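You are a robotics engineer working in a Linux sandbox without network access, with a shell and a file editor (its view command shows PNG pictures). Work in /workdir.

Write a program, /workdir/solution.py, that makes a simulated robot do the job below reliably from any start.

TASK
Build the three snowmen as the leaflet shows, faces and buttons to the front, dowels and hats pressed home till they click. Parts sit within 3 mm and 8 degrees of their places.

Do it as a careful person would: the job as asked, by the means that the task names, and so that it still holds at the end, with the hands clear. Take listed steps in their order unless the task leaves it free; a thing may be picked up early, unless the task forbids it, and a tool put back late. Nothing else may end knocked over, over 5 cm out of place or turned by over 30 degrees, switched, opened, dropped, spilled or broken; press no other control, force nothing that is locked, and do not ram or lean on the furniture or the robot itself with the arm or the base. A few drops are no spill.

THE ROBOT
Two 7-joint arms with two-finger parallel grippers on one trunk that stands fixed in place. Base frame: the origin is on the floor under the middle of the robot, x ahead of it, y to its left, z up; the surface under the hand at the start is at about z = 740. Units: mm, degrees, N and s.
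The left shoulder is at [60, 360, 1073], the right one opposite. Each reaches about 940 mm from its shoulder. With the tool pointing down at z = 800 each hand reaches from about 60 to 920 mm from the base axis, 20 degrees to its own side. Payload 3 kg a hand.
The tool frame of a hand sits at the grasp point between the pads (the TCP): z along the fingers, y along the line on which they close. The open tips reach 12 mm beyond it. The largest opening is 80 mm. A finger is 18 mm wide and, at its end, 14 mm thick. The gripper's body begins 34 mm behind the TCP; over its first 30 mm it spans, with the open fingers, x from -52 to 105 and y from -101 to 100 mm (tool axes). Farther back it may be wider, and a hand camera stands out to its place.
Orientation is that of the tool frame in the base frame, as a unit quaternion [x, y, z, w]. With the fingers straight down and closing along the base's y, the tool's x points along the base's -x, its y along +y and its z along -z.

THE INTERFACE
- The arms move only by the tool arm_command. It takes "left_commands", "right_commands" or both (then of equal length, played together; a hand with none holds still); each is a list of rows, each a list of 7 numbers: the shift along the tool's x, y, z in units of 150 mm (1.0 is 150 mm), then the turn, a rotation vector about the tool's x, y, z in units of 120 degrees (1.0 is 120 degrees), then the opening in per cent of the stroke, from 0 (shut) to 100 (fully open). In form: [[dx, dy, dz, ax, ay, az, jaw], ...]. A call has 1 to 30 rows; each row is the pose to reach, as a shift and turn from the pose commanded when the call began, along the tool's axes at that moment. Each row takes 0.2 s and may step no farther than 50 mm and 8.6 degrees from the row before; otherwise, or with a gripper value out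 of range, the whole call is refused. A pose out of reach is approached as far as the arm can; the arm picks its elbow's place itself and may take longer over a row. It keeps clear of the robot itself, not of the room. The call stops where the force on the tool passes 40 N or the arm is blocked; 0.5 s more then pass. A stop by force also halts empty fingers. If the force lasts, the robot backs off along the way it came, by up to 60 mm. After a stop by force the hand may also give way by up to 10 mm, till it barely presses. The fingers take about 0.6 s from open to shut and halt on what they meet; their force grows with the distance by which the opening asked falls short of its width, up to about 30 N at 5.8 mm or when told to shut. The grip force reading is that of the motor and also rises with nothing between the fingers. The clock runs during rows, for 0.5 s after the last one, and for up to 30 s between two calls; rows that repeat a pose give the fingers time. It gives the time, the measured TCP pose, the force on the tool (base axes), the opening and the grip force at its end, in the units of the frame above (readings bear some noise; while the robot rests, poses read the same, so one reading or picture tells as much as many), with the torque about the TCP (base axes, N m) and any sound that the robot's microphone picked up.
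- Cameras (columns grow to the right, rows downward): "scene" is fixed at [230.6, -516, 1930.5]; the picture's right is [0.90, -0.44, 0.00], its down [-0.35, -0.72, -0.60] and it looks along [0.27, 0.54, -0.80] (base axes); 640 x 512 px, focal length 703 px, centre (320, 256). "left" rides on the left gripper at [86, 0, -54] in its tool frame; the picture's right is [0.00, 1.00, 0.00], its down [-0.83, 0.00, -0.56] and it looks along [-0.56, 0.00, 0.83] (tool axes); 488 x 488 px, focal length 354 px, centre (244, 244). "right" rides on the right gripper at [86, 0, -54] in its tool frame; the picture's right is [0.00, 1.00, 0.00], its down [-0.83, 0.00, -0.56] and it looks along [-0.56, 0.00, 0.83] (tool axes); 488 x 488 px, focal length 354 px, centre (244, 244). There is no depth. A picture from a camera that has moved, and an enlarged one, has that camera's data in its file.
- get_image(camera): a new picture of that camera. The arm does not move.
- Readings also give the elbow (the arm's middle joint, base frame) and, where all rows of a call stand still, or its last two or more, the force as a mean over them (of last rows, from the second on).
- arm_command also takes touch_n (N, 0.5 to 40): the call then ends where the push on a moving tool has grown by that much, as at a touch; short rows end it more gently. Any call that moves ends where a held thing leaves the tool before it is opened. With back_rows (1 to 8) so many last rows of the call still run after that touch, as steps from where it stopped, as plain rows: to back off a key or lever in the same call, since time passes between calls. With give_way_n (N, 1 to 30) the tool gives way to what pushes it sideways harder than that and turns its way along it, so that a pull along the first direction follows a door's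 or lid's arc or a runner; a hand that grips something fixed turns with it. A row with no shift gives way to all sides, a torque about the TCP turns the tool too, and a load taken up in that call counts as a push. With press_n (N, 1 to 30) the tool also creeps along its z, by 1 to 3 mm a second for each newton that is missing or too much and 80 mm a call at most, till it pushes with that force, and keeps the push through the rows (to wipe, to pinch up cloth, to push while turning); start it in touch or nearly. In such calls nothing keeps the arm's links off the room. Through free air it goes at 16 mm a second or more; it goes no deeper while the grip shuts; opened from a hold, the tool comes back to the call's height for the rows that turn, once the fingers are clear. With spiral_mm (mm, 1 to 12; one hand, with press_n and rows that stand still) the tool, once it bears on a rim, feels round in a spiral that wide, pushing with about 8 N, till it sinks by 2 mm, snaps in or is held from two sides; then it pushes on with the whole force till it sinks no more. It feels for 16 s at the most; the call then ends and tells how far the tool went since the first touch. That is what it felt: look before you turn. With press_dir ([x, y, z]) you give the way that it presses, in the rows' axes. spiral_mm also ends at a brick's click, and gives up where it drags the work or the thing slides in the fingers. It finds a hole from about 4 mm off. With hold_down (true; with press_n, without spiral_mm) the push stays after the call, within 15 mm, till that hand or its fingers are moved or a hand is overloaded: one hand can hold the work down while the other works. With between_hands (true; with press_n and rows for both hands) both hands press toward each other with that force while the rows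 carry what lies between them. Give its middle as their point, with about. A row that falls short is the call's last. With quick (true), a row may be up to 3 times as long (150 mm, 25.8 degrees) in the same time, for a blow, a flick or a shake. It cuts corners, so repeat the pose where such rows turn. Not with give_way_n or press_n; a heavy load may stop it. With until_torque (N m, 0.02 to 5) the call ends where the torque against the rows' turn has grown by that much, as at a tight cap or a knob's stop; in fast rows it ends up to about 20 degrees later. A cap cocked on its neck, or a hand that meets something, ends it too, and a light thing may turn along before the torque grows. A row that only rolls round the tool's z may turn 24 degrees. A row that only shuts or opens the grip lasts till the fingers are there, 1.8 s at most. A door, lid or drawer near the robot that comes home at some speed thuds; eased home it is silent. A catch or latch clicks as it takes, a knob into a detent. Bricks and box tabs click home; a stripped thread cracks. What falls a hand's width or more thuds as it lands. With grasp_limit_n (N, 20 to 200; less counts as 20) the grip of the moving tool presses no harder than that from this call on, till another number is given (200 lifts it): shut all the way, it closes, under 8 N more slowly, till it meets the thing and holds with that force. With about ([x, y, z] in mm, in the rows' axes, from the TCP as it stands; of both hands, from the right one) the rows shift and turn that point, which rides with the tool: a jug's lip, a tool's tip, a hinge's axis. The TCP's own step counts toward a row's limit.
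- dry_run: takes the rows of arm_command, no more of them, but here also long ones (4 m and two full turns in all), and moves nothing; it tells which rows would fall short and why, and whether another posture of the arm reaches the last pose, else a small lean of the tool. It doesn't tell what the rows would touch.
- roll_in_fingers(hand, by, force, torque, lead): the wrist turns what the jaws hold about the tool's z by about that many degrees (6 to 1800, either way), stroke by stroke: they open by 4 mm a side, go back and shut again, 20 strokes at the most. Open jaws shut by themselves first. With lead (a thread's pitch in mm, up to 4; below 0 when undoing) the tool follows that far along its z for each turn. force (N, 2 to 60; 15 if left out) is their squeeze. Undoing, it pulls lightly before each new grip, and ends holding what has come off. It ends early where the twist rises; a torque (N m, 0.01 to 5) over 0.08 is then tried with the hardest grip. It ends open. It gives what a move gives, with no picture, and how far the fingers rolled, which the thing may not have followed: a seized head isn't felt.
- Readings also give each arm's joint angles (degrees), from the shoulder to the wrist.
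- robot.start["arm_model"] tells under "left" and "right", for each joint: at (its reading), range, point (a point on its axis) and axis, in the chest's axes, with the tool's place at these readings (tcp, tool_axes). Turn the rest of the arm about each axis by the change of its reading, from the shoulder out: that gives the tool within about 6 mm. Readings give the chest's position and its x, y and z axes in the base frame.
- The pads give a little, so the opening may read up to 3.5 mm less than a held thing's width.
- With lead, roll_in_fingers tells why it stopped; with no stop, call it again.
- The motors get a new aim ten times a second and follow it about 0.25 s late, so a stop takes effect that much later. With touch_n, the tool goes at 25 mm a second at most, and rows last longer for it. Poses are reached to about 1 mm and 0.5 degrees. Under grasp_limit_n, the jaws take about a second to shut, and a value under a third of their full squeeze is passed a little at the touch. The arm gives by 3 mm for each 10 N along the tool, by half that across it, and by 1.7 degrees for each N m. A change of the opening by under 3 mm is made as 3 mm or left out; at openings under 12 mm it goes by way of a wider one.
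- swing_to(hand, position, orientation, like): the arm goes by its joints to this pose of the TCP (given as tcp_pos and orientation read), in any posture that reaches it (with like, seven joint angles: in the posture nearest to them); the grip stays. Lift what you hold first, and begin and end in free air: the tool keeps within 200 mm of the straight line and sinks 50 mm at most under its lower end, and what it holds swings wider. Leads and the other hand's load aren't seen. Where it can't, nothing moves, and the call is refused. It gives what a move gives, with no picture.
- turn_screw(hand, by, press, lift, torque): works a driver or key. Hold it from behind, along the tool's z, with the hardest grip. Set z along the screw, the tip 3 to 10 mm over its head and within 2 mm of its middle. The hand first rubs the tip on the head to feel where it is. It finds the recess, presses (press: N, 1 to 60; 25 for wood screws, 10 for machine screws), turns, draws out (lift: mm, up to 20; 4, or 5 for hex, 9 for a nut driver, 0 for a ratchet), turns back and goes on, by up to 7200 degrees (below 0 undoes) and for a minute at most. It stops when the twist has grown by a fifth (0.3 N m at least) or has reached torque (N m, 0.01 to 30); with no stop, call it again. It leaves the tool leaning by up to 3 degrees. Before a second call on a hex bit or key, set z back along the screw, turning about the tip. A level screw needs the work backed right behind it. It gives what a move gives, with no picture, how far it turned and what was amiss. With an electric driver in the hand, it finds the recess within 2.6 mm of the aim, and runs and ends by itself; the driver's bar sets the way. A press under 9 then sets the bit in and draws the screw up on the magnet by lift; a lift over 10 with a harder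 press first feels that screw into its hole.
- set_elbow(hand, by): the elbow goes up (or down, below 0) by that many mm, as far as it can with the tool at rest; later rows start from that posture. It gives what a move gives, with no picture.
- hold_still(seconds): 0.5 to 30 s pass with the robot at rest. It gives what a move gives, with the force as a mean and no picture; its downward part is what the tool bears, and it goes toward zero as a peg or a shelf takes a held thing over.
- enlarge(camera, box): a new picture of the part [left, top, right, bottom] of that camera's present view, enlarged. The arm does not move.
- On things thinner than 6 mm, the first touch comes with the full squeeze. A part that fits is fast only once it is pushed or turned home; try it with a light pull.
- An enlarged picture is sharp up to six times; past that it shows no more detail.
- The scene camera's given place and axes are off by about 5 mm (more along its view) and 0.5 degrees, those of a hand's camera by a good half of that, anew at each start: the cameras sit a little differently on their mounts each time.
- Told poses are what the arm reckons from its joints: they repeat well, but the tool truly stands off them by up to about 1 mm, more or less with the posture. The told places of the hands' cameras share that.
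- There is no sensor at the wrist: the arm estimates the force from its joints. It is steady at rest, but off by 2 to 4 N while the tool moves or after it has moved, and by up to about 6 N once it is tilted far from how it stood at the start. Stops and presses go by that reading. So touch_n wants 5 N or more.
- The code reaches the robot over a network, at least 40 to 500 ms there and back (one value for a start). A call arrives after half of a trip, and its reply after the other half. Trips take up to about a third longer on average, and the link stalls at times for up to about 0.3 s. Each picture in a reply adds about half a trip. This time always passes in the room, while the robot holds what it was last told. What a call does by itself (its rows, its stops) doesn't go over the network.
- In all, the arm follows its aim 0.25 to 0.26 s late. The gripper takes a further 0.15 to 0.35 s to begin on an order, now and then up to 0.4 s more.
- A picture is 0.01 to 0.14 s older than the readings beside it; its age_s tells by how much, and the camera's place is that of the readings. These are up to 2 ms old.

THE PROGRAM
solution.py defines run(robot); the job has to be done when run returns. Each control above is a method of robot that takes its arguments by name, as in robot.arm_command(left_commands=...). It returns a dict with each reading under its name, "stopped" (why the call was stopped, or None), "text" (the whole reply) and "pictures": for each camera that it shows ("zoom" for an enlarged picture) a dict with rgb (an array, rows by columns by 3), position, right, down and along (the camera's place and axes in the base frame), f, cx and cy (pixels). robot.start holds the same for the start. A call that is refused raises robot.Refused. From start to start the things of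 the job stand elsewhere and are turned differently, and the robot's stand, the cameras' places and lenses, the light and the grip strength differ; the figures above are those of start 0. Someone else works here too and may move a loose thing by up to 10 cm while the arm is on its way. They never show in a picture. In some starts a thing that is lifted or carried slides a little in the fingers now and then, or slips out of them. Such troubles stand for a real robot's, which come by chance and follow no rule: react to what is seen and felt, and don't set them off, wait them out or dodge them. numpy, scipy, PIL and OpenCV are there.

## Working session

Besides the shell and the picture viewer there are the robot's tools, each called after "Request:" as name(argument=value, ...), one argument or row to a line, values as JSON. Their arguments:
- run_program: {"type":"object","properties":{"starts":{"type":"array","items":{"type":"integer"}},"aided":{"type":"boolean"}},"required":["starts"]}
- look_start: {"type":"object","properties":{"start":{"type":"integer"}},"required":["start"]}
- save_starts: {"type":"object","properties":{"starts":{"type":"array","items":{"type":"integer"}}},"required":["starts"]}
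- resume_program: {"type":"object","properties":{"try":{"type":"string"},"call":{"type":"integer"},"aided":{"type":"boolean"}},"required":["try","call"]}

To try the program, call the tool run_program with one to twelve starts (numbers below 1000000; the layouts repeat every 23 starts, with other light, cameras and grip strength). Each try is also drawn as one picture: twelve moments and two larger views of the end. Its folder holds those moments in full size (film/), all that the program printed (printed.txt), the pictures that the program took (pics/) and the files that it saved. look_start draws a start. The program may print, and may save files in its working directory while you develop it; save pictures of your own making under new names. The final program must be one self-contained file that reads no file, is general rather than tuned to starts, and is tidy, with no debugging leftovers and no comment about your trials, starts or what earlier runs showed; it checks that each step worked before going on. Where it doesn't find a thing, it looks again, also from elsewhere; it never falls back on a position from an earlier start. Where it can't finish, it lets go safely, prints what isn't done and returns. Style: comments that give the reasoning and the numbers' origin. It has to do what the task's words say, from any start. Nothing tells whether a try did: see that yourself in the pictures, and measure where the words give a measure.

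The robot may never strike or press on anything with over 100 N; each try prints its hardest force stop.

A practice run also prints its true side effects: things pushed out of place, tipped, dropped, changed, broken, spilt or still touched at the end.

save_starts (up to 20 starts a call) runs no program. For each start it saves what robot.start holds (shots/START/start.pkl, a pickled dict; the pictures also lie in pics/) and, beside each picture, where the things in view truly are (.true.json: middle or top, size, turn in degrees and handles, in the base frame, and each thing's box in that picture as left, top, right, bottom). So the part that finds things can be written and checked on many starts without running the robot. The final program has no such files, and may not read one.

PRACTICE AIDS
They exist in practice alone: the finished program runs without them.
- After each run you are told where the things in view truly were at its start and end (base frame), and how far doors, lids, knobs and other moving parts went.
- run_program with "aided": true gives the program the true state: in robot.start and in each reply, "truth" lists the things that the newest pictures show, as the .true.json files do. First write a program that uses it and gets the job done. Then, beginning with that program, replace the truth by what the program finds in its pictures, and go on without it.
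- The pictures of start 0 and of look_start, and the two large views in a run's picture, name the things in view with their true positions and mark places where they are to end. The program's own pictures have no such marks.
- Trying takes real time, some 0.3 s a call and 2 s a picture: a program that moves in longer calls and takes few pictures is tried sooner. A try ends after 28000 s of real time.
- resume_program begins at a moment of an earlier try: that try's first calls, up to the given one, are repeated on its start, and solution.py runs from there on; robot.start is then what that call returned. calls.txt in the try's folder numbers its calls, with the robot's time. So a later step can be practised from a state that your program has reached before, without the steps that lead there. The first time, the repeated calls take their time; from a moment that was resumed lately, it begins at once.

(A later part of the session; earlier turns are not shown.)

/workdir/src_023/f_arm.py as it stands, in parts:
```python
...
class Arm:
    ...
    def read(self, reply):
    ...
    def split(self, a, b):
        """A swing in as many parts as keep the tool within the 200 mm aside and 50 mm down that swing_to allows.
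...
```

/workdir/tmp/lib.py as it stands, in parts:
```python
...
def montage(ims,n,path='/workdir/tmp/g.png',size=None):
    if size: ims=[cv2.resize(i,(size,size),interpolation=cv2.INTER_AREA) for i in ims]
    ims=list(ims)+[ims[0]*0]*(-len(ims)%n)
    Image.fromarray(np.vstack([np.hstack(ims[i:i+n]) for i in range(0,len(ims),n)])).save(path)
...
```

Request:
run_program(
  starts=[130,1019,1039,1131,1034,1050,1057,1090,1024,1117,1041,1100],
)

```text
start 130: the program ran to its end; ended at 1373 s after 672 calls; force stops 0; side effects: none; picture: runs/032_start130/film.png
truly, at the start (base frame, mm): red buttoned ball middle [660.0, 506.0, 774.0], turned -52.0 degrees; red buttoned belly middle [553.0, 418.0, 769.0], turned -21.0 degrees; red scarf ring middle [745.0, 126.0, 760.0], turned -90.0 degrees; red cheeked head middle [705.0, 591.0, 756.0], turned -23.0 degrees; green buttoned ball middle [405.0, 497.0, 761.0], turned 48.0 degrees; green buttoned belly middle [611.0, 602.0, 757.0], turned 116.0 degrees; green scarf ring middle [745.0, 56.0, 760.0], turned -90.0 degrees; green cheeked head middle [743.0, 494.0, 763.0], turned 39.0 degrees; blue buttoned ball middle [711.0, 412.0, 767.0], turned 60.0 degrees; blue buttoned belly middle [828.0, 290.0, 756.0], turned 156.0 degrees; blue scarf ring middle [745.0, 196.0, 760.0], turned -90.0 degrees; blue cheeked head middle [572.0, 526.0, 761.0], turned -117.0 degrees; red tipped dowel middle [745.0, -194.0, 830.0], turned -90.0 degrees; red banded hat middle [601.0, -241.0, 762.0], turned 22.0 degrees; green tipped dowel middle [745.0, -254.0, 822.0], turned -90.0 degrees; green banded hat middle [595.0, -84.0, 761.0], turned -90.0 degrees
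truly, at the end (base frame, mm): red buttoned ball middle [600.0, 211.0, 794.0], turned -89.0 degrees; red buttoned belly middle [600.0, 211.0, 839.0], turned -90.0 degrees; red scarf ring middle [600.0, 211.0, 863.0], turned -115.0 degrees; red cheeked head middle [594.0, 211.0, 883.0], turned -89.0 degrees; green buttoned ball middle [600.0, 121.0, 790.0], turned -90.0 degrees; green buttoned belly middle [600.0, 121.0, 828.0], turned -90.0 degrees; green scarf ring middle [601.0, 121.0, 850.0], turned -62.0 degrees; green cheeked head middle [595.0, 120.0, 868.0], turned -89.0 degrees; blue buttoned ball middle [601.0, 38.0, 787.0], turned -89.0 degrees; blue buttoned belly middle [601.0, 39.0, 819.0], turned -90.0 degrees; blue scarf ring middle [601.0, 39.0, 837.0], turned -114.0 degrees; blue cheeked head middle [595.0, 38.0, 854.0], turned -90.0 degrees; red banded hat middle [600.0, 210.0, 913.0], turned 109.0 degrees; green banded hat middle [600.0, 120.0, 894.0], turned -54.0 degrees; blue banded hat middle [600.0, 38.0, 877.0], turned 27.0 degrees; stock room door lever middle [347.0, -658.0, 1021.0], turned to -0.0 degrees (shut 0.0, open 40.0)
truly, parts that move: stock room door lever turns from 0 (shut) to 40 (open) degrees: -0 at the start, -0 to -0 on the way, -0 at the end
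The green belly: it sits 0.0 mm high and 5 degrees turned
The blue hat: the snowman leans
All three snowmen are built.

start 1019: the program ran to its end; ended at 1250 s after 807 calls; force stops 0; side effects: none; picture: runs/032_start1019/film.png
truly, at the start (base frame, mm): red buttoned ball middle [663.0, 616.0, 774.0], turned -153.0 degrees; red buttoned belly middle [568.0, 279.0, 769.0], turned 115.0 degrees; red scarf ring middle [795.0, 226.0, 760.0], turned -90.0 degrees; red cheeked head middle [679.0, 420.0, 765.0], turned -72.0 degrees; green buttoned ball middle [568.0, 493.0, 770.0], turned 28.0 degrees; green buttoned belly middle [724.0, 515.0, 766.0], turned 160.0 degrees; green scarf ring middle [795.0, 156.0, 760.0], turned -90.0 degrees; green cheeked head middle [750.0, 701.0, 754.0], turned -41.0 degrees; blue buttoned ball middle [850.0, 434.0, 767.0], turned 93.0 degrees; blue buttoned belly middle [836.0, 694.0, 755.0], turned -150.0 degrees; blue scarf ring middle [795.0, 296.0, 760.0], turned -90.0 degrees; blue cheeked head middle [540.0, 565.0, 761.0], turned 6.0 degrees; red tipped dowel middle [795.0, -94.0, 830.0], turned -90.0 degrees; red banded hat middle [665.0, -134.0, 762.0], turned -90.0 degrees; green tipped dowel middle [795.0, -154.0, 822.0], turned -90.0 degrees; green banded hat middle [649.0, 3.0, 761.0], turned -54.0 degrees
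truly, at the end (base frame, mm): red buttoned ball middle [650.0, 311.0, 794.0], turned -91.0 degrees; red buttoned belly middle [650.0, 311.0, 839.0], turned -90.0 degrees; red scarf ring middle [650.0, 311.0, 863.0], turned -45.0 degrees; red cheeked head middle [644.0, 311.0, 883.0], turned -89.0 degrees; green buttoned ball middle [649.0, 221.0, 790.0], turned -91.0 degrees; green buttoned belly middle [649.0, 221.0, 828.0], turned -90.0 degrees; green scarf ring middle [649.0, 221.0, 850.0], turned -50.0 degrees; green cheeked head middle [644.0, 221.0, 868.0], turned -91.0 degrees; blue buttoned ball middle [650.0, 138.0, 787.0], turned -90.0 degrees; blue buttoned belly middle [649.0, 138.0, 819.0], turned -91.0 degrees; blue scarf ring middle [650.0, 138.0, 837.0], turned -88.0 degrees; blue cheeked head middle [644.0, 138.0, 854.0], turned -90.0 degrees; red banded hat middle [650.0, 310.0, 913.0], turned -143.0 degrees; green banded hat middle [650.0, 221.0, 894.0], turned -17.0 degrees; blue banded hat middle [649.0, 137.0, 877.0], turned -62.0 degrees; stock room door middle [685.0, -568.0, 999.0], turned to 92.0 degrees (shut 0.0, open 100.0)
truly, parts that move: stock room door turns from 0 (shut) to 100 (open) degrees: 92 at the start, 92 to 92 on the way, 92 at the end
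The green ball: it is no longer where it was
The blue ball: stopped (left hand): the held thing left the tool; the commanded pose is now the measured one
The blue belly: stopped (left hand): the held thing left the tool; the commanded pose is now the measured one
The red hat: it cannot be put there as it is held
The red hat: the snowman leans
The green hat: the snowman leans
The blue hat: the snowman leans
All three snowmen are built.

start 1039: the program ran to its end; ended at 5009 s after 2740 calls; force stops 0; side effects: none; picture: runs/032_start1039/film.png
truly, at the start (base frame, mm): red buttoned ball middle [744.0, 545.0, 774.0], turned 101.0 degrees; red buttoned belly middle [615.0, 438.0, 769.0], turned -17.0 degrees; red scarf ring middle [795.0, 126.0, 760.0], turned -90.0 degrees; red cheeked head middle [782.0, 344.0, 765.0], turned 105.0 degrees; green buttoned ball middle [539.0, 503.0, 770.0], turned 137.0 degrees; green buttoned belly middle [826.0, 513.0, 766.0], turned 160.0 degrees; green scarf ring middle [795.0, 56.0, 760.0], turned -90.0 degrees; green cheeked head middle [693.0, 350.0, 763.0], turned 62.0 degrees; blue buttoned ball middle [884.0, 348.0, 758.0], turned -75.0 degrees; blue buttoned belly middle [710.0, 421.0, 764.0], turned -52.0 degrees; blue scarf ring middle [795.0, 196.0, 760.0], turned -90.0 degrees; blue cheeked head middle [581.0, 367.0, 761.0], turned -168.0 degrees; red tipped dowel middle [795.0, -194.0, 830.0], turned -90.0 degrees; red banded hat middle [665.0, -234.0, 762.0], turned -90.0 degrees; green tipped dowel middle [795.0, -254.0, 822.0], turned -90.0 degrees; green banded hat middle [645.0, -84.0, 761.0], turned -90.0 degrees
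truly, at the end (base frame, mm): red buttoned ball middle [491.0, 365.0, 765.0], turned 132.0 degrees; red buttoned belly middle [615.0, 438.0, 769.0], turned -17.0 degrees; red scarf ring middle [795.0, 126.0, 760.0], turned -90.0 degrees; red cheeked head middle [782.0, 344.0, 765.0], turned 105.0 degrees; green buttoned ball middle [491.0, 505.0, 761.0], turned -71.0 degrees; green scarf ring middle [795.0, 56.0, 760.0], turned -90.0 degrees; green cheeked head middle [638.0, 357.0, 763.0], turned 71.0 degrees; blue buttoned ball middle [649.0, 38.0, 787.0], turned -91.0 degrees; blue buttoned belly middle [650.0, 38.0, 819.0], turned -91.0 degrees; blue scarf ring middle [650.0, 38.0, 837.0], turned -100.0 degrees; blue cheeked head middle [644.0, 38.0, 854.0], turned -91.0 degrees; red tipped dowel middle [650.0, 211.0, 832.0], turned -80.0 degrees; red banded hat middle [665.0, -234.0, 762.0], turned -90.0 degrees; green tipped dowel middle [649.0, 121.0, 823.0], turned -56.0 degrees; green banded hat middle [645.0, -84.0, 761.0], turned -90.0 degrees; blue tipped dowel middle [650.0, 38.0, 815.0], turned -88.0 degrees
Not done: red ball, green ball, red belly, green belly, red scarf, green scarf, red head, green head, red hat, green hat

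start 1131: the program ran to its end; ended at 1379 s after 869 calls; force stops 0; side effects: none; picture: runs/032_start1131/film.png
truly, at the start (base frame, mm): red buttoned ball middle [744.0, 545.0, 774.0], turned 101.0 degrees; red buttoned belly middle [615.0, 438.0, 769.0], turned -17.0 degrees; red scarf ring middle [795.0, 126.0, 760.0], turned -90.0 degrees; red cheeked head middle [782.0, 344.0, 765.0], turned 105.0 degrees; green buttoned ball middle [539.0, 503.0, 770.0], turned 137.0 degrees; green buttoned belly middle [826.0, 513.0, 766.0], turned 160.0 degrees; green scarf ring middle [795.0, 56.0, 760.0], turned -90.0 degrees; green cheeked head middle [693.0, 350.0, 763.0], turned 62.0 degrees; blue buttoned ball middle [884.0, 349.0, 758.0], turned -75.0 degrees; blue buttoned belly middle [710.0, 421.0, 764.0], turned -52.0 degrees; blue scarf ring middle [795.0, 196.0, 760.0], turned -90.0 degrees; blue cheeked head middle [581.0, 367.0, 761.0], turned -168.0 degrees; red tipped dowel middle [795.0, -194.0, 830.0], turned -90.0 degrees; red banded hat middle [665.0, -234.0, 762.0], turned -90.0 degrees; green tipped dowel middle [795.0, -254.0, 822.0], turned -90.0 degrees; green banded hat middle [645.0, -84.0, 761.0], turned -90.0 degrees
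truly, at the end (base frame, mm): red buttoned ball middle [650.0, 212.0, 794.0], turned -90.0 degrees; red buttoned belly middle [650.0, 212.0, 839.0], turned -89.0 degrees; red scarf ring middle [650.0, 211.0, 863.0], turned -117.0 degrees; red cheeked head middle [644.0, 212.0, 883.0], turned -90.0 degrees; green buttoned ball middle [650.0, 121.0, 790.0], turned -92.0 degrees; green buttoned belly middle [650.0, 122.0, 828.0], turned -91.0 degrees; green scarf ring middle [650.0, 122.0, 850.0], turned -57.0 degrees; green cheeked head middle [645.0, 122.0, 868.0], turned -90.0 degrees; blue buttoned ball middle [650.0, 39.0, 787.0], turned -91.0 degrees; blue buttoned belly middle [649.0, 38.0, 819.0], turned -91.0 degrees; blue cheeked head middle [643.0, 38.0, 854.0], turned -92.0 degrees; red banded hat middle [650.0, 212.0, 913.0], turned -35.0 degrees; green tipped dowel middle [650.0, 121.0, 823.0], turned -55.0 degrees; green banded hat middle [650.0, 122.0, 894.0], turned -54.0 degrees; blue banded hat middle [648.0, 39.0, 876.0], turned -53.0 degrees; stock room door lever middle [397.0, -658.0, 1021.0], turned to -0.0 degrees (shut 0.0, open 40.0)
truly, parts that move: stock room door lever turns from 0 (shut) to 40 (open) degrees: -0 at the start, -0 to -0 on the way, -0 at the end; stock room door turns from 0 (shut) to 100 (open) degrees: 92 at the start, 92 to 92 on the way, 92 at the end
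The red ball: it is no longer where it was
The red ball: it sits 0.0 mm high and 19 degrees turned
The blue ball: stopped (left hand): the held thing left the tool; the commanded pose is now the measured one
The blue ball: stopped (left hand): the held thing left the tool; the commanded pose is now the measured one
The red head: stopped (left hand): the held thing left the tool; the commanded pose is now the measured one
The red hat: the snowman leans
All three snowmen are built.

start 1034: the program ran to its end; ended at 1106 s after 697 calls; force stops 0; side effects: none; picture: runs/032_start1034/film.png
truly, at the start (base frame, mm): red buttoned ball middle [756.0, 693.0, 765.0], turned 153.0 degrees; red buttoned belly middle [419.0, 359.0, 760.0], turned -165.0 degrees; red scarf ring middle [745.0, 226.0, 760.0], turned -90.0 degrees; red cheeked head middle [634.0, 684.0, 756.0], turned 2.0 degrees; green buttoned ball middle [592.0, 434.0, 770.0], turned -84.0 degrees; green buttoned belly middle [871.0, 441.0, 757.0], turned 76.0 degrees; green scarf ring middle [745.0, 156.0, 760.0], turned -90.0 degrees; green cheeked head middle [747.0, 451.0, 763.0], turned -104.0 degrees; blue buttoned ball middle [737.0, 368.0, 767.0], turned -147.0 degrees; blue buttoned belly middle [783.0, 543.0, 764.0], turned 128.0 degrees; blue scarf ring middle [745.0, 296.0, 760.0], turned -90.0 degrees; blue cheeked head middle [502.0, 549.0, 761.0], turned 63.0 degrees; red tipped dowel middle [745.0, -94.0, 830.0], turned -90.0 degrees; red banded hat middle [615.0, -134.0, 762.0], turned -90.0 degrees; green tipped dowel middle [745.0, -154.0, 822.0], turned -90.0 degrees; green banded hat middle [577.0, 26.0, 761.0], turned 105.0 degrees
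truly, at the end (base frame, mm): red buttoned ball middle [599.0, 311.0, 794.0], turned -90.0 degrees; red buttoned belly middle [600.0, 311.0, 839.0], turned -90.0 degrees; red scarf ring middle [600.0, 311.0, 863.0], turned -57.0 degrees; red cheeked head middle [594.0, 311.0, 883.0], turned -89.0 degrees; green buttoned ball middle [600.0, 220.0, 790.0], turned -90.0 degrees; green buttoned belly middle [600.0, 220.0, 828.0], turned -91.0 degrees; green scarf ring middle [599.0, 221.0, 850.0], turned -113.0 degrees; green cheeked head middle [594.0, 221.0, 868.0], turned -90.0 degrees; blue buttoned ball middle [600.0, 138.0, 787.0], turned -90.0 degrees; blue buttoned belly middle [600.0, 138.0, 819.0], turned -91.0 degrees; blue scarf ring middle [600.0, 138.0, 837.0], turned -100.0 degrees; blue cheeked head middle [594.0, 138.0, 854.0], turned -90.0 degrees; red banded hat middle [600.0, 311.0, 913.0], turned -19.0 degrees; green banded hat middle [599.0, 221.0, 894.0], turned 128.0 degrees; blue banded hat middle [599.0, 137.0, 877.0], turned -49.0 degrees; stock room door middle [635.0, -568.0, 999.0], turned to 92.0 degrees (shut 0.0, open 100.0)
truly, parts that move: stock room door turns from 0 (shut) to 100 (open) degrees: 92 at the start, 92 to 92 on the way, 92 at the end
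The red hat: the snowman leans
The blue hat: the snowman leans
All three snowmen are built.

start 1050: the program ran to its end; ended at 1440 s after 747 calls; force stops 0; side effects: none; picture: runs/032_start1050/film.png
truly, at the start (base frame, mm): red buttoned ball middle [660.0, 506.0, 774.0], turned -52.0 degrees; red buttoned belly middle [553.0, 418.0, 769.0], turned -21.0 degrees; red scarf ring middle [745.0, 126.0, 760.0], turned -90.0 degrees; red cheeked head middle [705.0, 591.0, 756.0], turned -23.0 degrees; green buttoned ball middle [405.0, 497.0, 761.0], turned 48.0 degrees; green buttoned belly middle [611.0, 602.0, 757.0], turned 116.0 degrees; green scarf ring middle [745.0, 56.0, 760.0], turned -90.0 degrees; green cheeked head middle [742.0, 494.0, 763.0], turned 39.0 degrees; blue buttoned ball middle [711.0, 412.0, 767.0], turned 60.0 degrees; blue buttoned belly middle [828.0, 290.0, 756.0], turned 156.0 degrees; blue scarf ring middle [745.0, 196.0, 760.0], turned -90.0 degrees; blue cheeked head middle [572.0, 526.0, 761.0], turned -117.0 degrees; red tipped dowel middle [745.0, -194.0, 830.0], turned -90.0 degrees; red banded hat middle [601.0, -241.0, 762.0], turned 22.0 degrees; green tipped dowel middle [745.0, -254.0, 822.0], turned -90.0 degrees; green banded hat middle [595.0, -84.0, 761.0], turned -90.0 degrees
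truly, at the end (base frame, mm): red buttoned ball middle [600.0, 212.0, 794.0], turned -89.0 degrees; red buttoned belly middle [600.0, 212.0, 839.0], turned -91.0 degrees; red scarf ring middle [600.0, 211.0, 863.0], turned -126.0 degrees; red cheeked head middle [595.0, 211.0, 883.0], turned -89.0 degrees; green buttoned ball middle [600.0, 122.0, 790.0], turned -91.0 degrees; green buttoned belly middle [600.0, 122.0, 828.0], turned -90.0 degrees; green scarf ring middle [599.0, 122.0, 850.0], turned -63.0 degrees; green cheeked head middle [594.0, 122.0, 868.0], turned -90.0 degrees; blue buttoned ball middle [600.0, 38.0, 787.0], turned -90.0 degrees; blue buttoned belly middle [600.0, 38.0, 819.0], turned -90.0 degrees; blue scarf ring middle [600.0, 38.0, 837.0], turned -110.0 degrees; blue cheeked head middle [595.0, 39.0, 854.0], turned -92.0 degrees; red banded hat middle [600.0, 212.0, 913.0], turned 109.0 degrees; green banded hat middle [599.0, 121.0, 894.0], turned -58.0 degrees; blue banded hat middle [600.0, 39.0, 877.0], turned 25.0 degrees; stock room door middle [635.0, -668.0, 999.0], turned to 92.0 degrees (shut 0.0, open 100.0)
truly, parts that move: stock room door turns from 0 (shut) to 100 (open) degrees: 92 at the start, 92 to 92 on the way, 92 at the end
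The green ball: it is no longer where it was
The green belly: it is no longer where it was
The red hat: the snowman leans
The blue hat: the snowman leans
The green hat: the snowman leans
All three snowmen are built.

start 1057: the program ran to its end; ended at 1403 s after 893 calls; force stops 1, the hardest at 40 N; side effects: none; picture: runs/032_start1057/film.png
truly, at the start (base frame, mm): red buttoned ball middle [756.0, 693.0, 765.0], turned 153.0 degrees; red buttoned belly middle [419.0, 359.0, 760.0], turned -165.0 degrees; red scarf ring middle [745.0, 226.0, 760.0], turned -90.0 degrees; red cheeked head middle [634.0, 684.0, 756.0], turned 2.0 degrees; green buttoned ball middle [592.0, 434.0, 770.0], turned -84.0 degrees; green buttoned belly middle [871.0, 441.0, 757.0], turned 76.0 degrees; green scarf ring middle [745.0, 156.0, 760.0], turned -90.0 degrees; green cheeked head middle [747.0, 451.0, 763.0], turned -104.0 degrees; blue buttoned ball middle [737.0, 368.0, 767.0], turned -147.0 degrees; blue buttoned belly middle [783.0, 543.0, 764.0], turned 128.0 degrees; blue scarf ring middle [745.0, 296.0, 760.0], turned -90.0 degrees; blue cheeked head middle [502.0, 549.0, 761.0], turned 63.0 degrees; red tipped dowel middle [745.0, -94.0, 830.0], turned -90.0 degrees; red banded hat middle [615.0, -134.0, 762.0], turned -90.0 degrees; green tipped dowel middle [745.0, -154.0, 822.0], turned -90.0 degrees; green banded hat middle [577.0, 26.0, 761.0], turned 105.0 degrees
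truly, at the end (base frame, mm): red buttoned ball middle [600.0, 311.0, 794.0], turned -91.0 degrees; red buttoned belly middle [600.0, 310.0, 839.0], turned -91.0 degrees; red cheeked head middle [594.0, 311.0, 883.0], turned -89.0 degrees; green buttoned ball middle [600.0, 220.0, 790.0], turned -90.0 degrees; green buttoned belly middle [600.0, 220.0, 828.0], turned -92.0 degrees; green scarf ring middle [600.0, 221.0, 850.0], turned -120.0 degrees; green cheeked head middle [594.0, 221.0, 868.0], turned -90.0 degrees; blue buttoned ball middle [600.0, 137.0, 787.0], turned -90.0 degrees; blue buttoned belly middle [600.0, 137.0, 819.0], turned -90.0 degrees; blue scarf ring middle [600.0, 137.0, 837.0], turned -101.0 degrees; blue cheeked head middle [594.0, 137.0, 854.0], turned -89.0 degrees; red banded hat middle [599.0, 310.0, 913.0], turned -12.0 degrees; green banded hat middle [601.0, 221.0, 894.0], turned 124.0 degrees; blue banded hat middle [601.0, 137.0, 877.0], turned -58.0 degrees; stock room door middle [635.0, -568.0, 999.0], turned to 92.0 degrees (shut 0.0, open 100.0); guest towel middle [754.0, -336.0, 756.0], its own corners [[629.0, -264.0, 741.0], [631.0, -435.0, 741.0], [672.0, -450.0, 741.0], [661.0, -246.0, 741.0]], 30% lying open
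truly, parts that move: stock room door turns from 0 (shut) to 100 (open) degrees: 92 at the start, 92 to 92 on the way, 92 at the end
The red ball: stopped (left hand): the held thing left the tool; the commanded pose is now the measured one
The green ball: stopped (left hand): the held thing left the tool; the commanded pose is now the measured one
The green belly: the hand met something
The green belly: stopped (left hand): the force on the tool passed its limit at 40 N (the readings are from after the stop); the commanded pose is now the measured one
The green belly: the hand met something
The green belly: the hand met something
The red hat: the snowman leans
The blue hat: the snowman leans
The blue hat: the snowman leans
All three snowmen are built.

start 1090: the program ran to its end; ended at 1112 s after 728 calls; force stops 0; side effects: none; picture: runs/032_start1090/film.png
truly, at the start (base frame, mm): red buttoned ball middle [700.0, 443.0, 774.0], turned -138.0 degrees; red buttoned belly middle [495.0, 131.0, 760.0], turned -137.0 degrees; red scarf ring middle [795.0, 126.0, 760.0], turned -90.0 degrees; red cheeked head middle [687.0, 345.0, 765.0], turned 175.0 degrees; green buttoned ball middle [545.0, 224.0, 770.0], turned 46.0 degrees; green buttoned belly middle [830.0, 539.0, 766.0], turned 50.0 degrees; green scarf ring middle [795.0, 56.0, 760.0], turned -90.0 degrees; green cheeked head middle [792.0, 613.0, 754.0], turned -127.0 degrees; blue buttoned ball middle [781.0, 343.0, 767.0], turned 54.0 degrees; blue buttoned belly middle [783.0, 407.0, 764.0], turned 85.0 degrees; blue scarf ring middle [795.0, 196.0, 760.0], turned -90.0 degrees; blue cheeked head middle [563.0, 494.0, 761.0], turned -53.0 degrees; red tipped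 dowel middle [795.0, -194.0, 830.0], turned -90.0 degrees; red banded hat middle [645.0, -220.0, 762.0], turned 42.0 degrees; green tipped dowel middle [795.0, -254.0, 822.0], turned -90.0 degrees; green banded hat middle [645.0, -84.0, 761.0], turned -90.0 degrees
truly, at the end (base frame, mm): red buttoned ball middle [651.0, 211.0, 794.0], turned -91.0 degrees; red buttoned belly middle [651.0, 210.0, 839.0], turned -90.0 degrees; red scarf ring middle [650.0, 210.0, 863.0], turned -118.0 degrees; red cheeked head middle [645.0, 210.0, 883.0], turned -91.0 degrees; green buttoned ball middle [651.0, 120.0, 790.0], turned -89.0 degrees; green buttoned belly middle [651.0, 121.0, 828.0], turned -91.0 degrees; green scarf ring middle [651.0, 120.0, 850.0], turned -47.0 degrees; green cheeked head middle [645.0, 120.0, 868.0], turned -90.0 degrees; blue buttoned ball middle [650.0, 37.0, 787.0], turned -90.0 degrees; blue buttoned belly middle [650.0, 37.0, 819.0], turned -90.0 degrees; blue scarf ring middle [650.0, 37.0, 837.0], turned -113.0 degrees; blue cheeked head middle [645.0, 37.0, 854.0], turned -90.0 degrees; red banded hat middle [651.0, 210.0, 913.0], turned 100.0 degrees; green banded hat middle [650.0, 120.0, 894.0], turned -48.0 degrees; blue banded hat middle [651.0, 37.0, 877.0], turned -84.0 degrees; stock room door middle [685.0, -668.0, 999.0], turned to 92.0 degrees (shut 0.0, open 100.0)
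truly, parts that move: stock room door turns from 0 (shut) to 100 (open) degrees: 92 at the start, 92 to 92 on the way, 92 at the end
The green ball: stopped (left hand): the held thing left the tool; the commanded pose is now the measured one
The red hat: the snowman leans
The green hat: the snowman leans
The blue hat: the snowman leans
All three snowmen are built.

start 1024: the program ran to its end; ended at 1086 s after 707 calls; force stops 0; side effects: none; picture: runs/032_start1024/film.png
truly, at the start (base frame, mm): red buttoned ball middle [699.0, 557.0, 774.0], turned 63.0 degrees; red buttoned belly middle [551.0, 261.0, 769.0], turned -95.0 degrees; red scarf ring middle [795.0, 126.0, 760.0], turned -90.0 degrees; red cheeked head middle [804.0, 630.0, 755.0], turned 71.0 degrees; green buttoned ball middle [613.0, 466.0, 770.0], turned -50.0 degrees; green buttoned belly middle [799.0, 486.0, 766.0], turned -98.0 degrees; green scarf ring middle [795.0, 56.0, 760.0], turned -90.0 degrees; green cheeked head middle [846.0, 299.0, 763.0], turned 127.0 degrees; blue buttoned ball middle [783.0, 275.0, 767.0], turned 7.0 degrees; blue buttoned belly middle [686.0, 435.0, 764.0], turned -5.0 degrees; blue scarf ring middle [795.0, 196.0, 760.0], turned -90.0 degrees; blue cheeked head middle [573.0, 328.0, 761.0], turned -52.0 degrees; red tipped dowel middle [795.0, -194.0, 830.0], turned -90.0 degrees; red banded hat middle [665.0, -234.0, 762.0], turned -90.0 degrees; green tipped dowel middle [795.0, -254.0, 822.0], turned -90.0 degrees; green banded hat middle [645.0, -84.0, 761.0], turned -90.0 degrees
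truly, at the end (base frame, mm): red buttoned ball middle [650.0, 212.0, 794.0], turned -90.0 degrees; red buttoned belly middle [650.0, 212.0, 839.0], turned -91.0 degrees; red scarf ring middle [650.0, 212.0, 863.0], turned -126.0 degrees; red cheeked head middle [645.0, 212.0, 883.0], turned -90.0 degrees; green buttoned ball middle [650.0, 122.0, 790.0], turned -90.0 degrees; green buttoned belly middle [650.0, 122.0, 828.0], turned -91.0 degrees; green scarf ring middle [650.0, 122.0, 850.0], turned -55.0 degrees; green cheeked head middle [645.0, 122.0, 868.0], turned -90.0 degrees; blue buttoned ball middle [650.0, 39.0, 787.0], turned -90.0 degrees; blue buttoned belly middle [650.0, 39.0, 819.0], turned -90.0 degrees; blue scarf ring middle [650.0, 39.0, 837.0], turned -113.0 degrees; blue cheeked head middle [644.0, 39.0, 854.0], turned -92.0 degrees; red banded hat middle [650.0, 212.0, 913.0], turned -34.0 degrees; green banded hat middle [650.0, 122.0, 894.0], turned -52.0 degrees; blue tipped dowel middle [650.0, 39.0, 815.0], turned -89.0 degrees; blue banded hat middle [650.0, 39.0, 877.0], turned -58.0 degrees
The red hat: the snowman leans
The green hat: the snowman leans
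All three snowmen are built.

start 1117: the program ran to its end; ended at 1376 s after 930 calls; force stops 0; side effects: none; picture: runs/032_start1117/film.png
truly, at the start (base frame, mm): red buttoned ball middle [710.0, 557.0, 774.0], turned -26.0 degrees; red buttoned belly middle [398.0, 323.0, 760.0], turned -125.0 degrees; red scarf ring middle [795.0, 126.0, 760.0], turned -90.0 degrees; red cheeked head middle [796.0, 417.0, 765.0], turned -50.0 degrees; green buttoned ball middle [559.0, 198.0, 770.0], turned -109.0 degrees; green buttoned belly middle [804.0, 544.0, 766.0], turned -81.0 degrees; green scarf ring middle [795.0, 56.0, 760.0], turned -90.0 degrees; green cheeked head middle [881.0, 334.0, 753.0], turned 81.0 degrees; blue buttoned ball middle [765.0, 332.0, 767.0], turned 33.0 degrees; blue buttoned belly middle [661.0, 417.0, 764.0], turned 153.0 degrees; blue scarf ring middle [795.0, 196.0, 760.0], turned -90.0 degrees; blue cheeked head middle [567.0, 494.0, 761.0], turned -25.0 degrees; red tipped dowel middle [795.0, -194.0, 830.0], turned -90.0 degrees; red banded hat middle [652.0, -232.0, 762.0], turned -36.0 degrees; green tipped dowel middle [795.0, -254.0, 822.0], turned -90.0 degrees; green banded hat middle [645.0, -84.0, 761.0], turned -90.0 degrees
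truly, at the end (base frame, mm): red buttoned ball middle [650.0, 211.0, 794.0], turned -90.0 degrees; red buttoned belly middle [650.0, 211.0, 839.0], turned -89.0 degrees; red scarf ring middle [650.0, 211.0, 863.0], turned -117.0 degrees; red cheeked head middle [644.0, 211.0, 883.0], turned -90.0 degrees; green buttoned ball middle [649.0, 121.0, 790.0], turned -90.0 degrees; green buttoned belly middle [649.0, 121.0, 828.0], turned -90.0 degrees; green scarf ring middle [649.0, 121.0, 850.0], turned -118.0 degrees; green cheeked head middle [644.0, 121.0, 868.0], turned -90.0 degrees; blue buttoned ball middle [650.0, 39.0, 787.0], turned -90.0 degrees; blue buttoned belly middle [649.0, 38.0, 819.0], turned -90.0 degrees; blue scarf ring middle [650.0, 38.0, 837.0], turned -88.0 degrees; blue cheeked head middle [645.0, 38.0, 854.0], turned -90.0 degrees; red banded hat middle [649.0, 210.0, 913.0], turned 21.0 degrees; green banded hat middle [649.0, 120.0, 894.0], turned -50.0 degrees; blue banded hat middle [650.0, 38.0, 877.0], turned -63.0 degrees; stock room door middle [685.0, -668.0, 999.0], turned to 92.0 degrees (shut 0.0, open 100.0)
truly, parts that move: stock room door turns from 0 (shut) to 100 (open) degrees: 92 at the start, 92 to 92 on the way, 92 at the end
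The green ball: it has slipped out
The green ball: it has slipped out
The green ball: it did not come up with the hand
The green belly: it sits 0.0 mm high and 10 degrees turned
The green head: it does not go in
The blue hat: its dowel is not to be seen
The green hat: the snowman leans
All three snowmen are built.

start 1041: the program ran to its end; ended at 1062 s after 709 calls; force stops 0; side effects: none; picture: runs/032_start1041/film.png
truly, at the start (base frame, mm): red buttoned ball middle [715.0, 568.0, 774.0], turned 139.0 degrees; red buttoned belly middle [537.0, 463.0, 769.0], turned 114.0 degrees; red scarf ring middle [795.0, 226.0, 760.0], turned -90.0 degrees; red cheeked head middle [825.0, 511.0, 765.0], turned 29.0 degrees; green buttoned ball middle [537.0, 301.0, 770.0], turned 138.0 degrees; green buttoned belly middle [668.0, 687.0, 757.0], turned 102.0 degrees; green scarf ring middle [795.0, 156.0, 760.0], turned -90.0 degrees; green cheeked head middle [888.0, 410.0, 754.0], turned 148.0 degrees; blue buttoned ball middle [806.0, 693.0, 758.0], turned 67.0 degrees; blue buttoned belly middle [797.0, 433.0, 764.0], turned 128.0 degrees; blue scarf ring middle [795.0, 296.0, 760.0], turned -90.0 degrees; blue cheeked head middle [638.0, 524.0, 761.0], turned -129.0 degrees; red tipped dowel middle [795.0, -94.0, 830.0], turned -90.0 degrees; red banded hat middle [665.0, -134.0, 762.0], turned -90.0 degrees; green tipped dowel middle [795.0, -154.0, 822.0], turned -90.0 degrees; green banded hat middle [645.0, 16.0, 761.0], turned -90.0 degrees
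truly, at the end (base frame, mm): red buttoned ball middle [650.0, 311.0, 794.0], turned -91.0 degrees; red buttoned belly middle [650.0, 311.0, 839.0], turned -91.0 degrees; red scarf ring middle [650.0, 311.0, 863.0], turned -57.0 degrees; red cheeked head middle [645.0, 311.0, 883.0], turned -90.0 degrees; green buttoned ball middle [650.0, 221.0, 790.0], turned -90.0 degrees; green buttoned belly middle [650.0, 221.0, 828.0], turned -90.0 degrees; green scarf ring middle [650.0, 221.0, 850.0], turned -60.0 degrees; green cheeked head middle [644.0, 221.0, 868.0], turned -90.0 degrees; blue buttoned ball middle [650.0, 138.0, 787.0], turned -90.0 degrees; blue buttoned belly middle [649.0, 138.0, 819.0], turned -93.0 degrees; blue scarf ring middle [649.0, 138.0, 837.0], turned -92.0 degrees; blue cheeked head middle [645.0, 138.0, 854.0], turned -91.0 degrees; red banded hat middle [651.0, 311.0, 913.0], turned -176.0 degrees; green banded hat middle [650.0, 221.0, 894.0], turned -38.0 degrees; blue banded hat middle [649.0, 138.0, 877.0], turned -52.0 degrees; stock room door middle [685.0, -568.0, 999.0], turned to 92.0 degrees (shut 0.0, open 100.0)
truly, parts that move: stock room door turns from 0 (shut) to 100 (open) degrees: 92 at the start, 92 to 92 on the way, 92 at the end
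The green hat: the snowman leans
The blue hat: the snowman leans
All three snowmen are built.

start 1100: the program ran to its end; ended at 1013 s after 679 calls; force stops 0; side effects: none; picture: runs/032_start1100/film.png
truly, at the start (base frame, mm): red buttoned ball middle [767.0, 561.0, 774.0], turned -164.0 degrees; red buttoned belly middle [417.0, 548.0, 762.0], turned 74.0 degrees; red scarf ring middle [795.0, 126.0, 760.0], turned -90.0 degrees; red cheeked head middle [746.0, 268.0, 765.0], turned 92.0 degrees; green buttoned ball middle [639.0, 469.0, 770.0], turned -84.0 degrees; green buttoned belly middle [678.0, 598.0, 757.0], turned -93.0 degrees; green scarf ring middle [795.0, 56.0, 760.0], turned -90.0 degrees; green cheeked head middle [831.0, 489.0, 763.0], turned 136.0 degrees; blue buttoned ball middle [729.0, 386.0, 767.0], turned 101.0 degrees; blue buttoned belly middle [729.0, 470.0, 764.0], turned -25.0 degrees; blue scarf ring middle [795.0, 196.0, 760.0], turned -90.0 degrees; blue cheeked head middle [543.0, 428.0, 761.0], turned -43.0 degrees; red tipped dowel middle [795.0, -194.0, 830.0], turned -90.0 degrees; red banded hat middle [665.0, -234.0, 762.0], turned -90.0 degrees; green tipped dowel middle [795.0, -254.0, 822.0], turned -90.0 degrees; green banded hat middle [640.0, -94.0, 761.0], turned 99.0 degrees
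truly, at the end (base frame, mm): red buttoned ball middle [650.0, 209.0, 794.0], turned -89.0 degrees; red buttoned belly middle [650.0, 210.0, 839.0], turned -90.0 degrees; red scarf ring middle [650.0, 210.0, 863.0], turned -129.0 degrees; red cheeked head middle [644.0, 209.0, 883.0], turned -90.0 degrees; green buttoned ball middle [650.0, 119.0, 790.0], turned -90.0 degrees; green buttoned belly middle [650.0, 119.0, 828.0], turned -90.0 degrees; green scarf ring middle [650.0, 120.0, 850.0], turned -107.0 degrees; green cheeked head middle [645.0, 120.0, 868.0], turned -90.0 degrees; blue buttoned ball middle [651.0, 36.0, 787.0], turned -91.0 degrees; blue buttoned belly middle [651.0, 36.0, 819.0], turned -90.0 degrees; blue scarf ring middle [651.0, 36.0, 837.0], turned -87.0 degrees; blue cheeked head middle [646.0, 37.0, 854.0], turned -90.0 degrees; red banded hat middle [649.0, 209.0, 913.0], turned -46.0 degrees; green banded hat middle [650.0, 120.0, 894.0], turned 137.0 degrees; blue tipped dowel middle [651.0, 37.0, 815.0], turned -81.0 degrees; blue banded hat middle [652.0, 37.0, 877.0], turned -57.0 degrees
The red hat: the snowman leans
The green hat: the snowman leans
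All three snowmen are built.
```

```bash
cd /workdir && sed -n 236,365p src/e_find.py && cd runs/032_start1039/pics && ls | grep png | sort -n | awk -F_ '$1>=110 && $1<=260' | tr '\n' ' '
```

```text
    """Whether no furniture stands between."""
    ray = unit(point - eye) @ bench.axes
    return all(box.entry(bench.local(eye), ray) > np.linalg.norm(point - eye) - 15 for box in OBSTACLES)


def patches_on(view, thing, material, border):
    """Middles (pixels) of the patches of a material on a bead, up to `border` mm beyond its outline."""
    inside = np.zeros_like(view.robot)
    view.paint(inside, thing.p + circle(thing.shape.radius + border, 32) @ align(Z, view.eye - thing.p).T, 1)
    inside = (inside > 0) & (view.front > np.linalg.norm(thing.p - view.eye) - thing.shape.radius)
    least = 2.0 / view.pixel(thing.p) ** 2
    return np.array([blob.mean(axis=0) for blob in view.blobs(material, inside) if len(blob) > least]).reshape(-1, 2)


def spots_on(view, thing, material, least_facing):
    """Directions from a bead's middle to the spots of a material that face the camera."""
    rays = view.ray(patches_on(view, thing, material, 0.5))
    nearest = view.eye + rays * (rays @ (thing.p - view.eye))[:, None] - thing.p
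    facing = np.sqrt(np.maximum(0, 1 - np.sum(nearest ** 2, axis=1) / thing.shape.radius ** 2))
    return (nearest / thing.shape.radius - facing[:, None] * rays)[facing > least_facing]


def find_hole(views, p, radius, axis=None, spread=8.0):
    """A bead's axis (either way along it) from the rim of its hole, and how clear the rim is (0 to 1)."""
    def clearness(axes, step):
        frames, scores = align(Z, axes), np.zeros((len(views), len(axes)))
        for score, view in zip(scores, views):
            ends = axes * np.sign(axes @ (view.eye - p))[:, None] * BEAD_FLAT * radius
            near = np.sum(unit(ends) * unit(view.eye - p - ends), axis=1) > 0.3
            if near.any():
                offset = max(step, 0.8 * view.pixel(p))
                inner, outer = (p + ends[near, None] + circle(BEAD_MOUTH + side, 24) @ frames[near].transpose(0, 2, 1)
                                for side in (-offset, offset))
                uv = view.project(inner), view.project(outer)
                # The hole is darker than its flat rim; an eighth is a clear step. Buttons are dark but coloured.
                darker = np.clip((sample(view.light, uv[1]) - sample(view.light, uv[0])) / 0.12, -1, 1)
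                plain = np.minimum(sample(view.share['white'], uv[0]) + sample(view.share['black'], uv[0]), 1)
                plain *= sample(view.share['white'], uv[1])
                score[near] = np.mean(darker * plain * view.shows(outer), axis=1)
        return scores

    if axis is None:
        axes = dome(3500)
        axis, spread = axes[(np.maximum(clearness(axes, 0.9), 0) ** 2).sum(axis=0).argmax()], 3.0
    for spread, step in ((spread, 0.6), (spread / 5, 0.35)):
        axes = unit(np.column_stack([*grid(*[np.radians(np.linspace(-spread, spread, 15))] * 2), np.ones(225)]))
        axes = axes @ align(Z, axis).T
        scores = clearness(axes, step)
        total = (np.maximum(scores, 0) ** 2).sum(axis=0)
        axis = unit(np.maximum(total - 0.9 * total.max(), 1e-9) @ axes)
    return axis, scores[:, total.argmax()].max()


def read_marks(views, thing, shapes, axis, head_start=0.0, materials=COLOURS + ('black', 'orange')):
    """Which of these beads, which way up on the axis and how turned, puts its spots where the pictures have them.

    Returns (score, shape, orientation) for each bead and way up, the best first. A spot where it should be
    counts for up to one, and one that is missing or too many counts one against. A bead with its top along
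    the axis has the `head_start` over one upside down.
    """
    readings, p = [], thing.p
    for shape, (up, score) in product(shapes, ((axis, 0.0), (-axis, -head_start))):
        R = align(Z, up) @ turn(Z, np.arange(0, 360, 0.5))
        readings.append([np.full(len(R), score), shape, R])
    for view in views:
        seen = {material: patches_on(view, thing, material, 13 if material == 'orange' else 2)
                for material in materials}
        plain = {colour: len(spots_on(view, thing, colour, 0.45)) * (colour in materials) for colour in COLOURS}
        for score, shape, R in readings:
            unexplained = sum(plain.values())
            for material, place in [mark for mark in shape.marks if mark[0] in materials]:
                points = p + R @ place
                facing = np.sum(unit(points - p) * unit(view.eye - points), axis=1)
                weight = np.clip((facing + 0.3 * (material == 'orange') - 0.15) / 0.3, 0, 1) * view.shows(points)
                apart = cdist(view.project(points), seen[material]).min(axis=1, initial=1e4) * view.pixel(p)
                # A spot is found to about a millimetre, or to 4 degrees round a large bead.
                near = 1 / (1 + (apart / max(1.8, 0.1 * shape.radius)) ** 2)
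                score += weight * (2 * near - 1)
                if plain.get(material):
                    unexplained = unexplained - (weight > 0) * (apart < 4)
            score -= np.maximum(unexplained, 0)
    readings = [(score.max(), shape, R[score.argmax()]) for score, shape, R in readings]
    return sorted(readings, key=lambda reading: -reading[0])


def centred(view, thing):
    """The view, shifted so that the bead is just where it is believed to be; two postures differ by a millimetre."""
    slack_axes = align(Z, view.eye - thing.p)
    result = fit(thing.shape.pieces, thing.p, thing.R, [view], 3.0, (3, 3, 0.01), slack_axes, swell_slack=0.5)
    view = copy(view)
    view.eye = view.eye + (thing.p - result.p) * (result.support > 0.4)
    return view


def read_bead(bench, views, thing, shapes):
    """Places, names and orients a bead from close pictures, as far as they allow. Returns the outline's support."""
    if thing.named:
        thing.p, _, support, _ = refit(bench, thing, views)
    else:
        support, shape, p = size_up(bench, views, thing.p, thing.shape.radius, 4)
        thing.shape, thing.p = (shape, p) if shape else (thing.shape, thing.p)
    shifted = [centred(view, thing) for view in views]
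    axis, clear = find_hole(shifted, thing.p, thing.shape.radius)
    if support < 0.4 or clear < 0.3:
        return support
    # A bead lies on a flat end or on a facet, which gives its tilt better than the hole's rim does.
    axis = axis if axis[2] > 0 else -axis
    rest = min(thing.shape.rests, key=lambda tilt: abs(tilt - angle(axis, Z)))
    if abs(rest - angle(axis, Z)) < 13:
        axis = direction(np.degrees(np.arctan2(axis[1], axis[0])), 90 - rest)
    expected = thing.expected
    as_left = expected is not None and abs(axis @ expected[:, 2]) > 0.9
    axis = -axis if as_left and axis @ expected[:, 2] < 0 else axis
    thing.R = align(Z, axis)
    alike = [shape for shape in shapes if abs(shape.radius - thing.shape.radius) < 2.6]
    # One that lies as the hand has left it keeps its top, unless the spots clearly show that this was mistaken.
    readings = read_marks(shifted, thing, [thing.shape] if thing.named else alike, axis, 1.2 * as_left)
    if readings and readings[0][0] > 0:
        (score, shape, R), rival = readings[0], readings[1][0]
        thing.hint = R[:, 0]
        # Spots seen at the bead's limb are placed badly, and don't tell top from bottom.
        if min(angle(R[:, 0], view.eye - thing.p) for view in views) < 62 and score > max(0.45, rival + 0.6):
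            thing.shape, thing.R, thing.named, thing.oriented = shape, R, True, True
    if not thing.oriented and as_left and (expected[2, 0] < -0.4 or len(views) >= 3):
        # Its spots are out of sight, so its turn is taken from the hand as well.
        thing.R, thing.oriented = align(expected[:, 2], axis) @ expected, True
    if thing.oriented:
        thing.p = refit(bench, thing, views).p
    return support

121_left.png 124_left.png 126_left.png 131_right.png 133_right.png 138_left.png 140_left.png 147_right.png 150_right.png 159_left.png 164_left.png 166_left.png 168_left.png 170_left.png 174_zoom.png 178_zoom.png 182_zoom.png 185_zoom.png 186_left.png 188_zoom.png 194_zoom.png 197_zoom.png 201_zoom.png 204_zoom.png 207_zoom.png 213_zoom.png 216_zoom.png 221_zoom.png 224_zoom.png 226_zoom.png 227_left.png 229_zoom.png 230_left.png 233_left.png 240_left.png 247_left.png 249_left.png 252_left.png 257_right.png 
```

```bash
cd /workdir/runs/032_start1039/pics && python3 - <<'E'
exec(open('/workdir/tmp/lib.py').read())
fs='159_left 164_left 174_zoom 178_zoom 182_zoom 185_zoom 188_zoom 194_zoom 197_zoom 201_zoom 204_zoom 207_zoom 213_zoom 216_zoom 221_zoom 224_zoom 226_zoom 227_left 229_zoom 230_left'.split()
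montage([np.array(Image.open(f+'.png').convert('RGB')) for f in fs],5,size=340)
E
```

```text
(no output)
```

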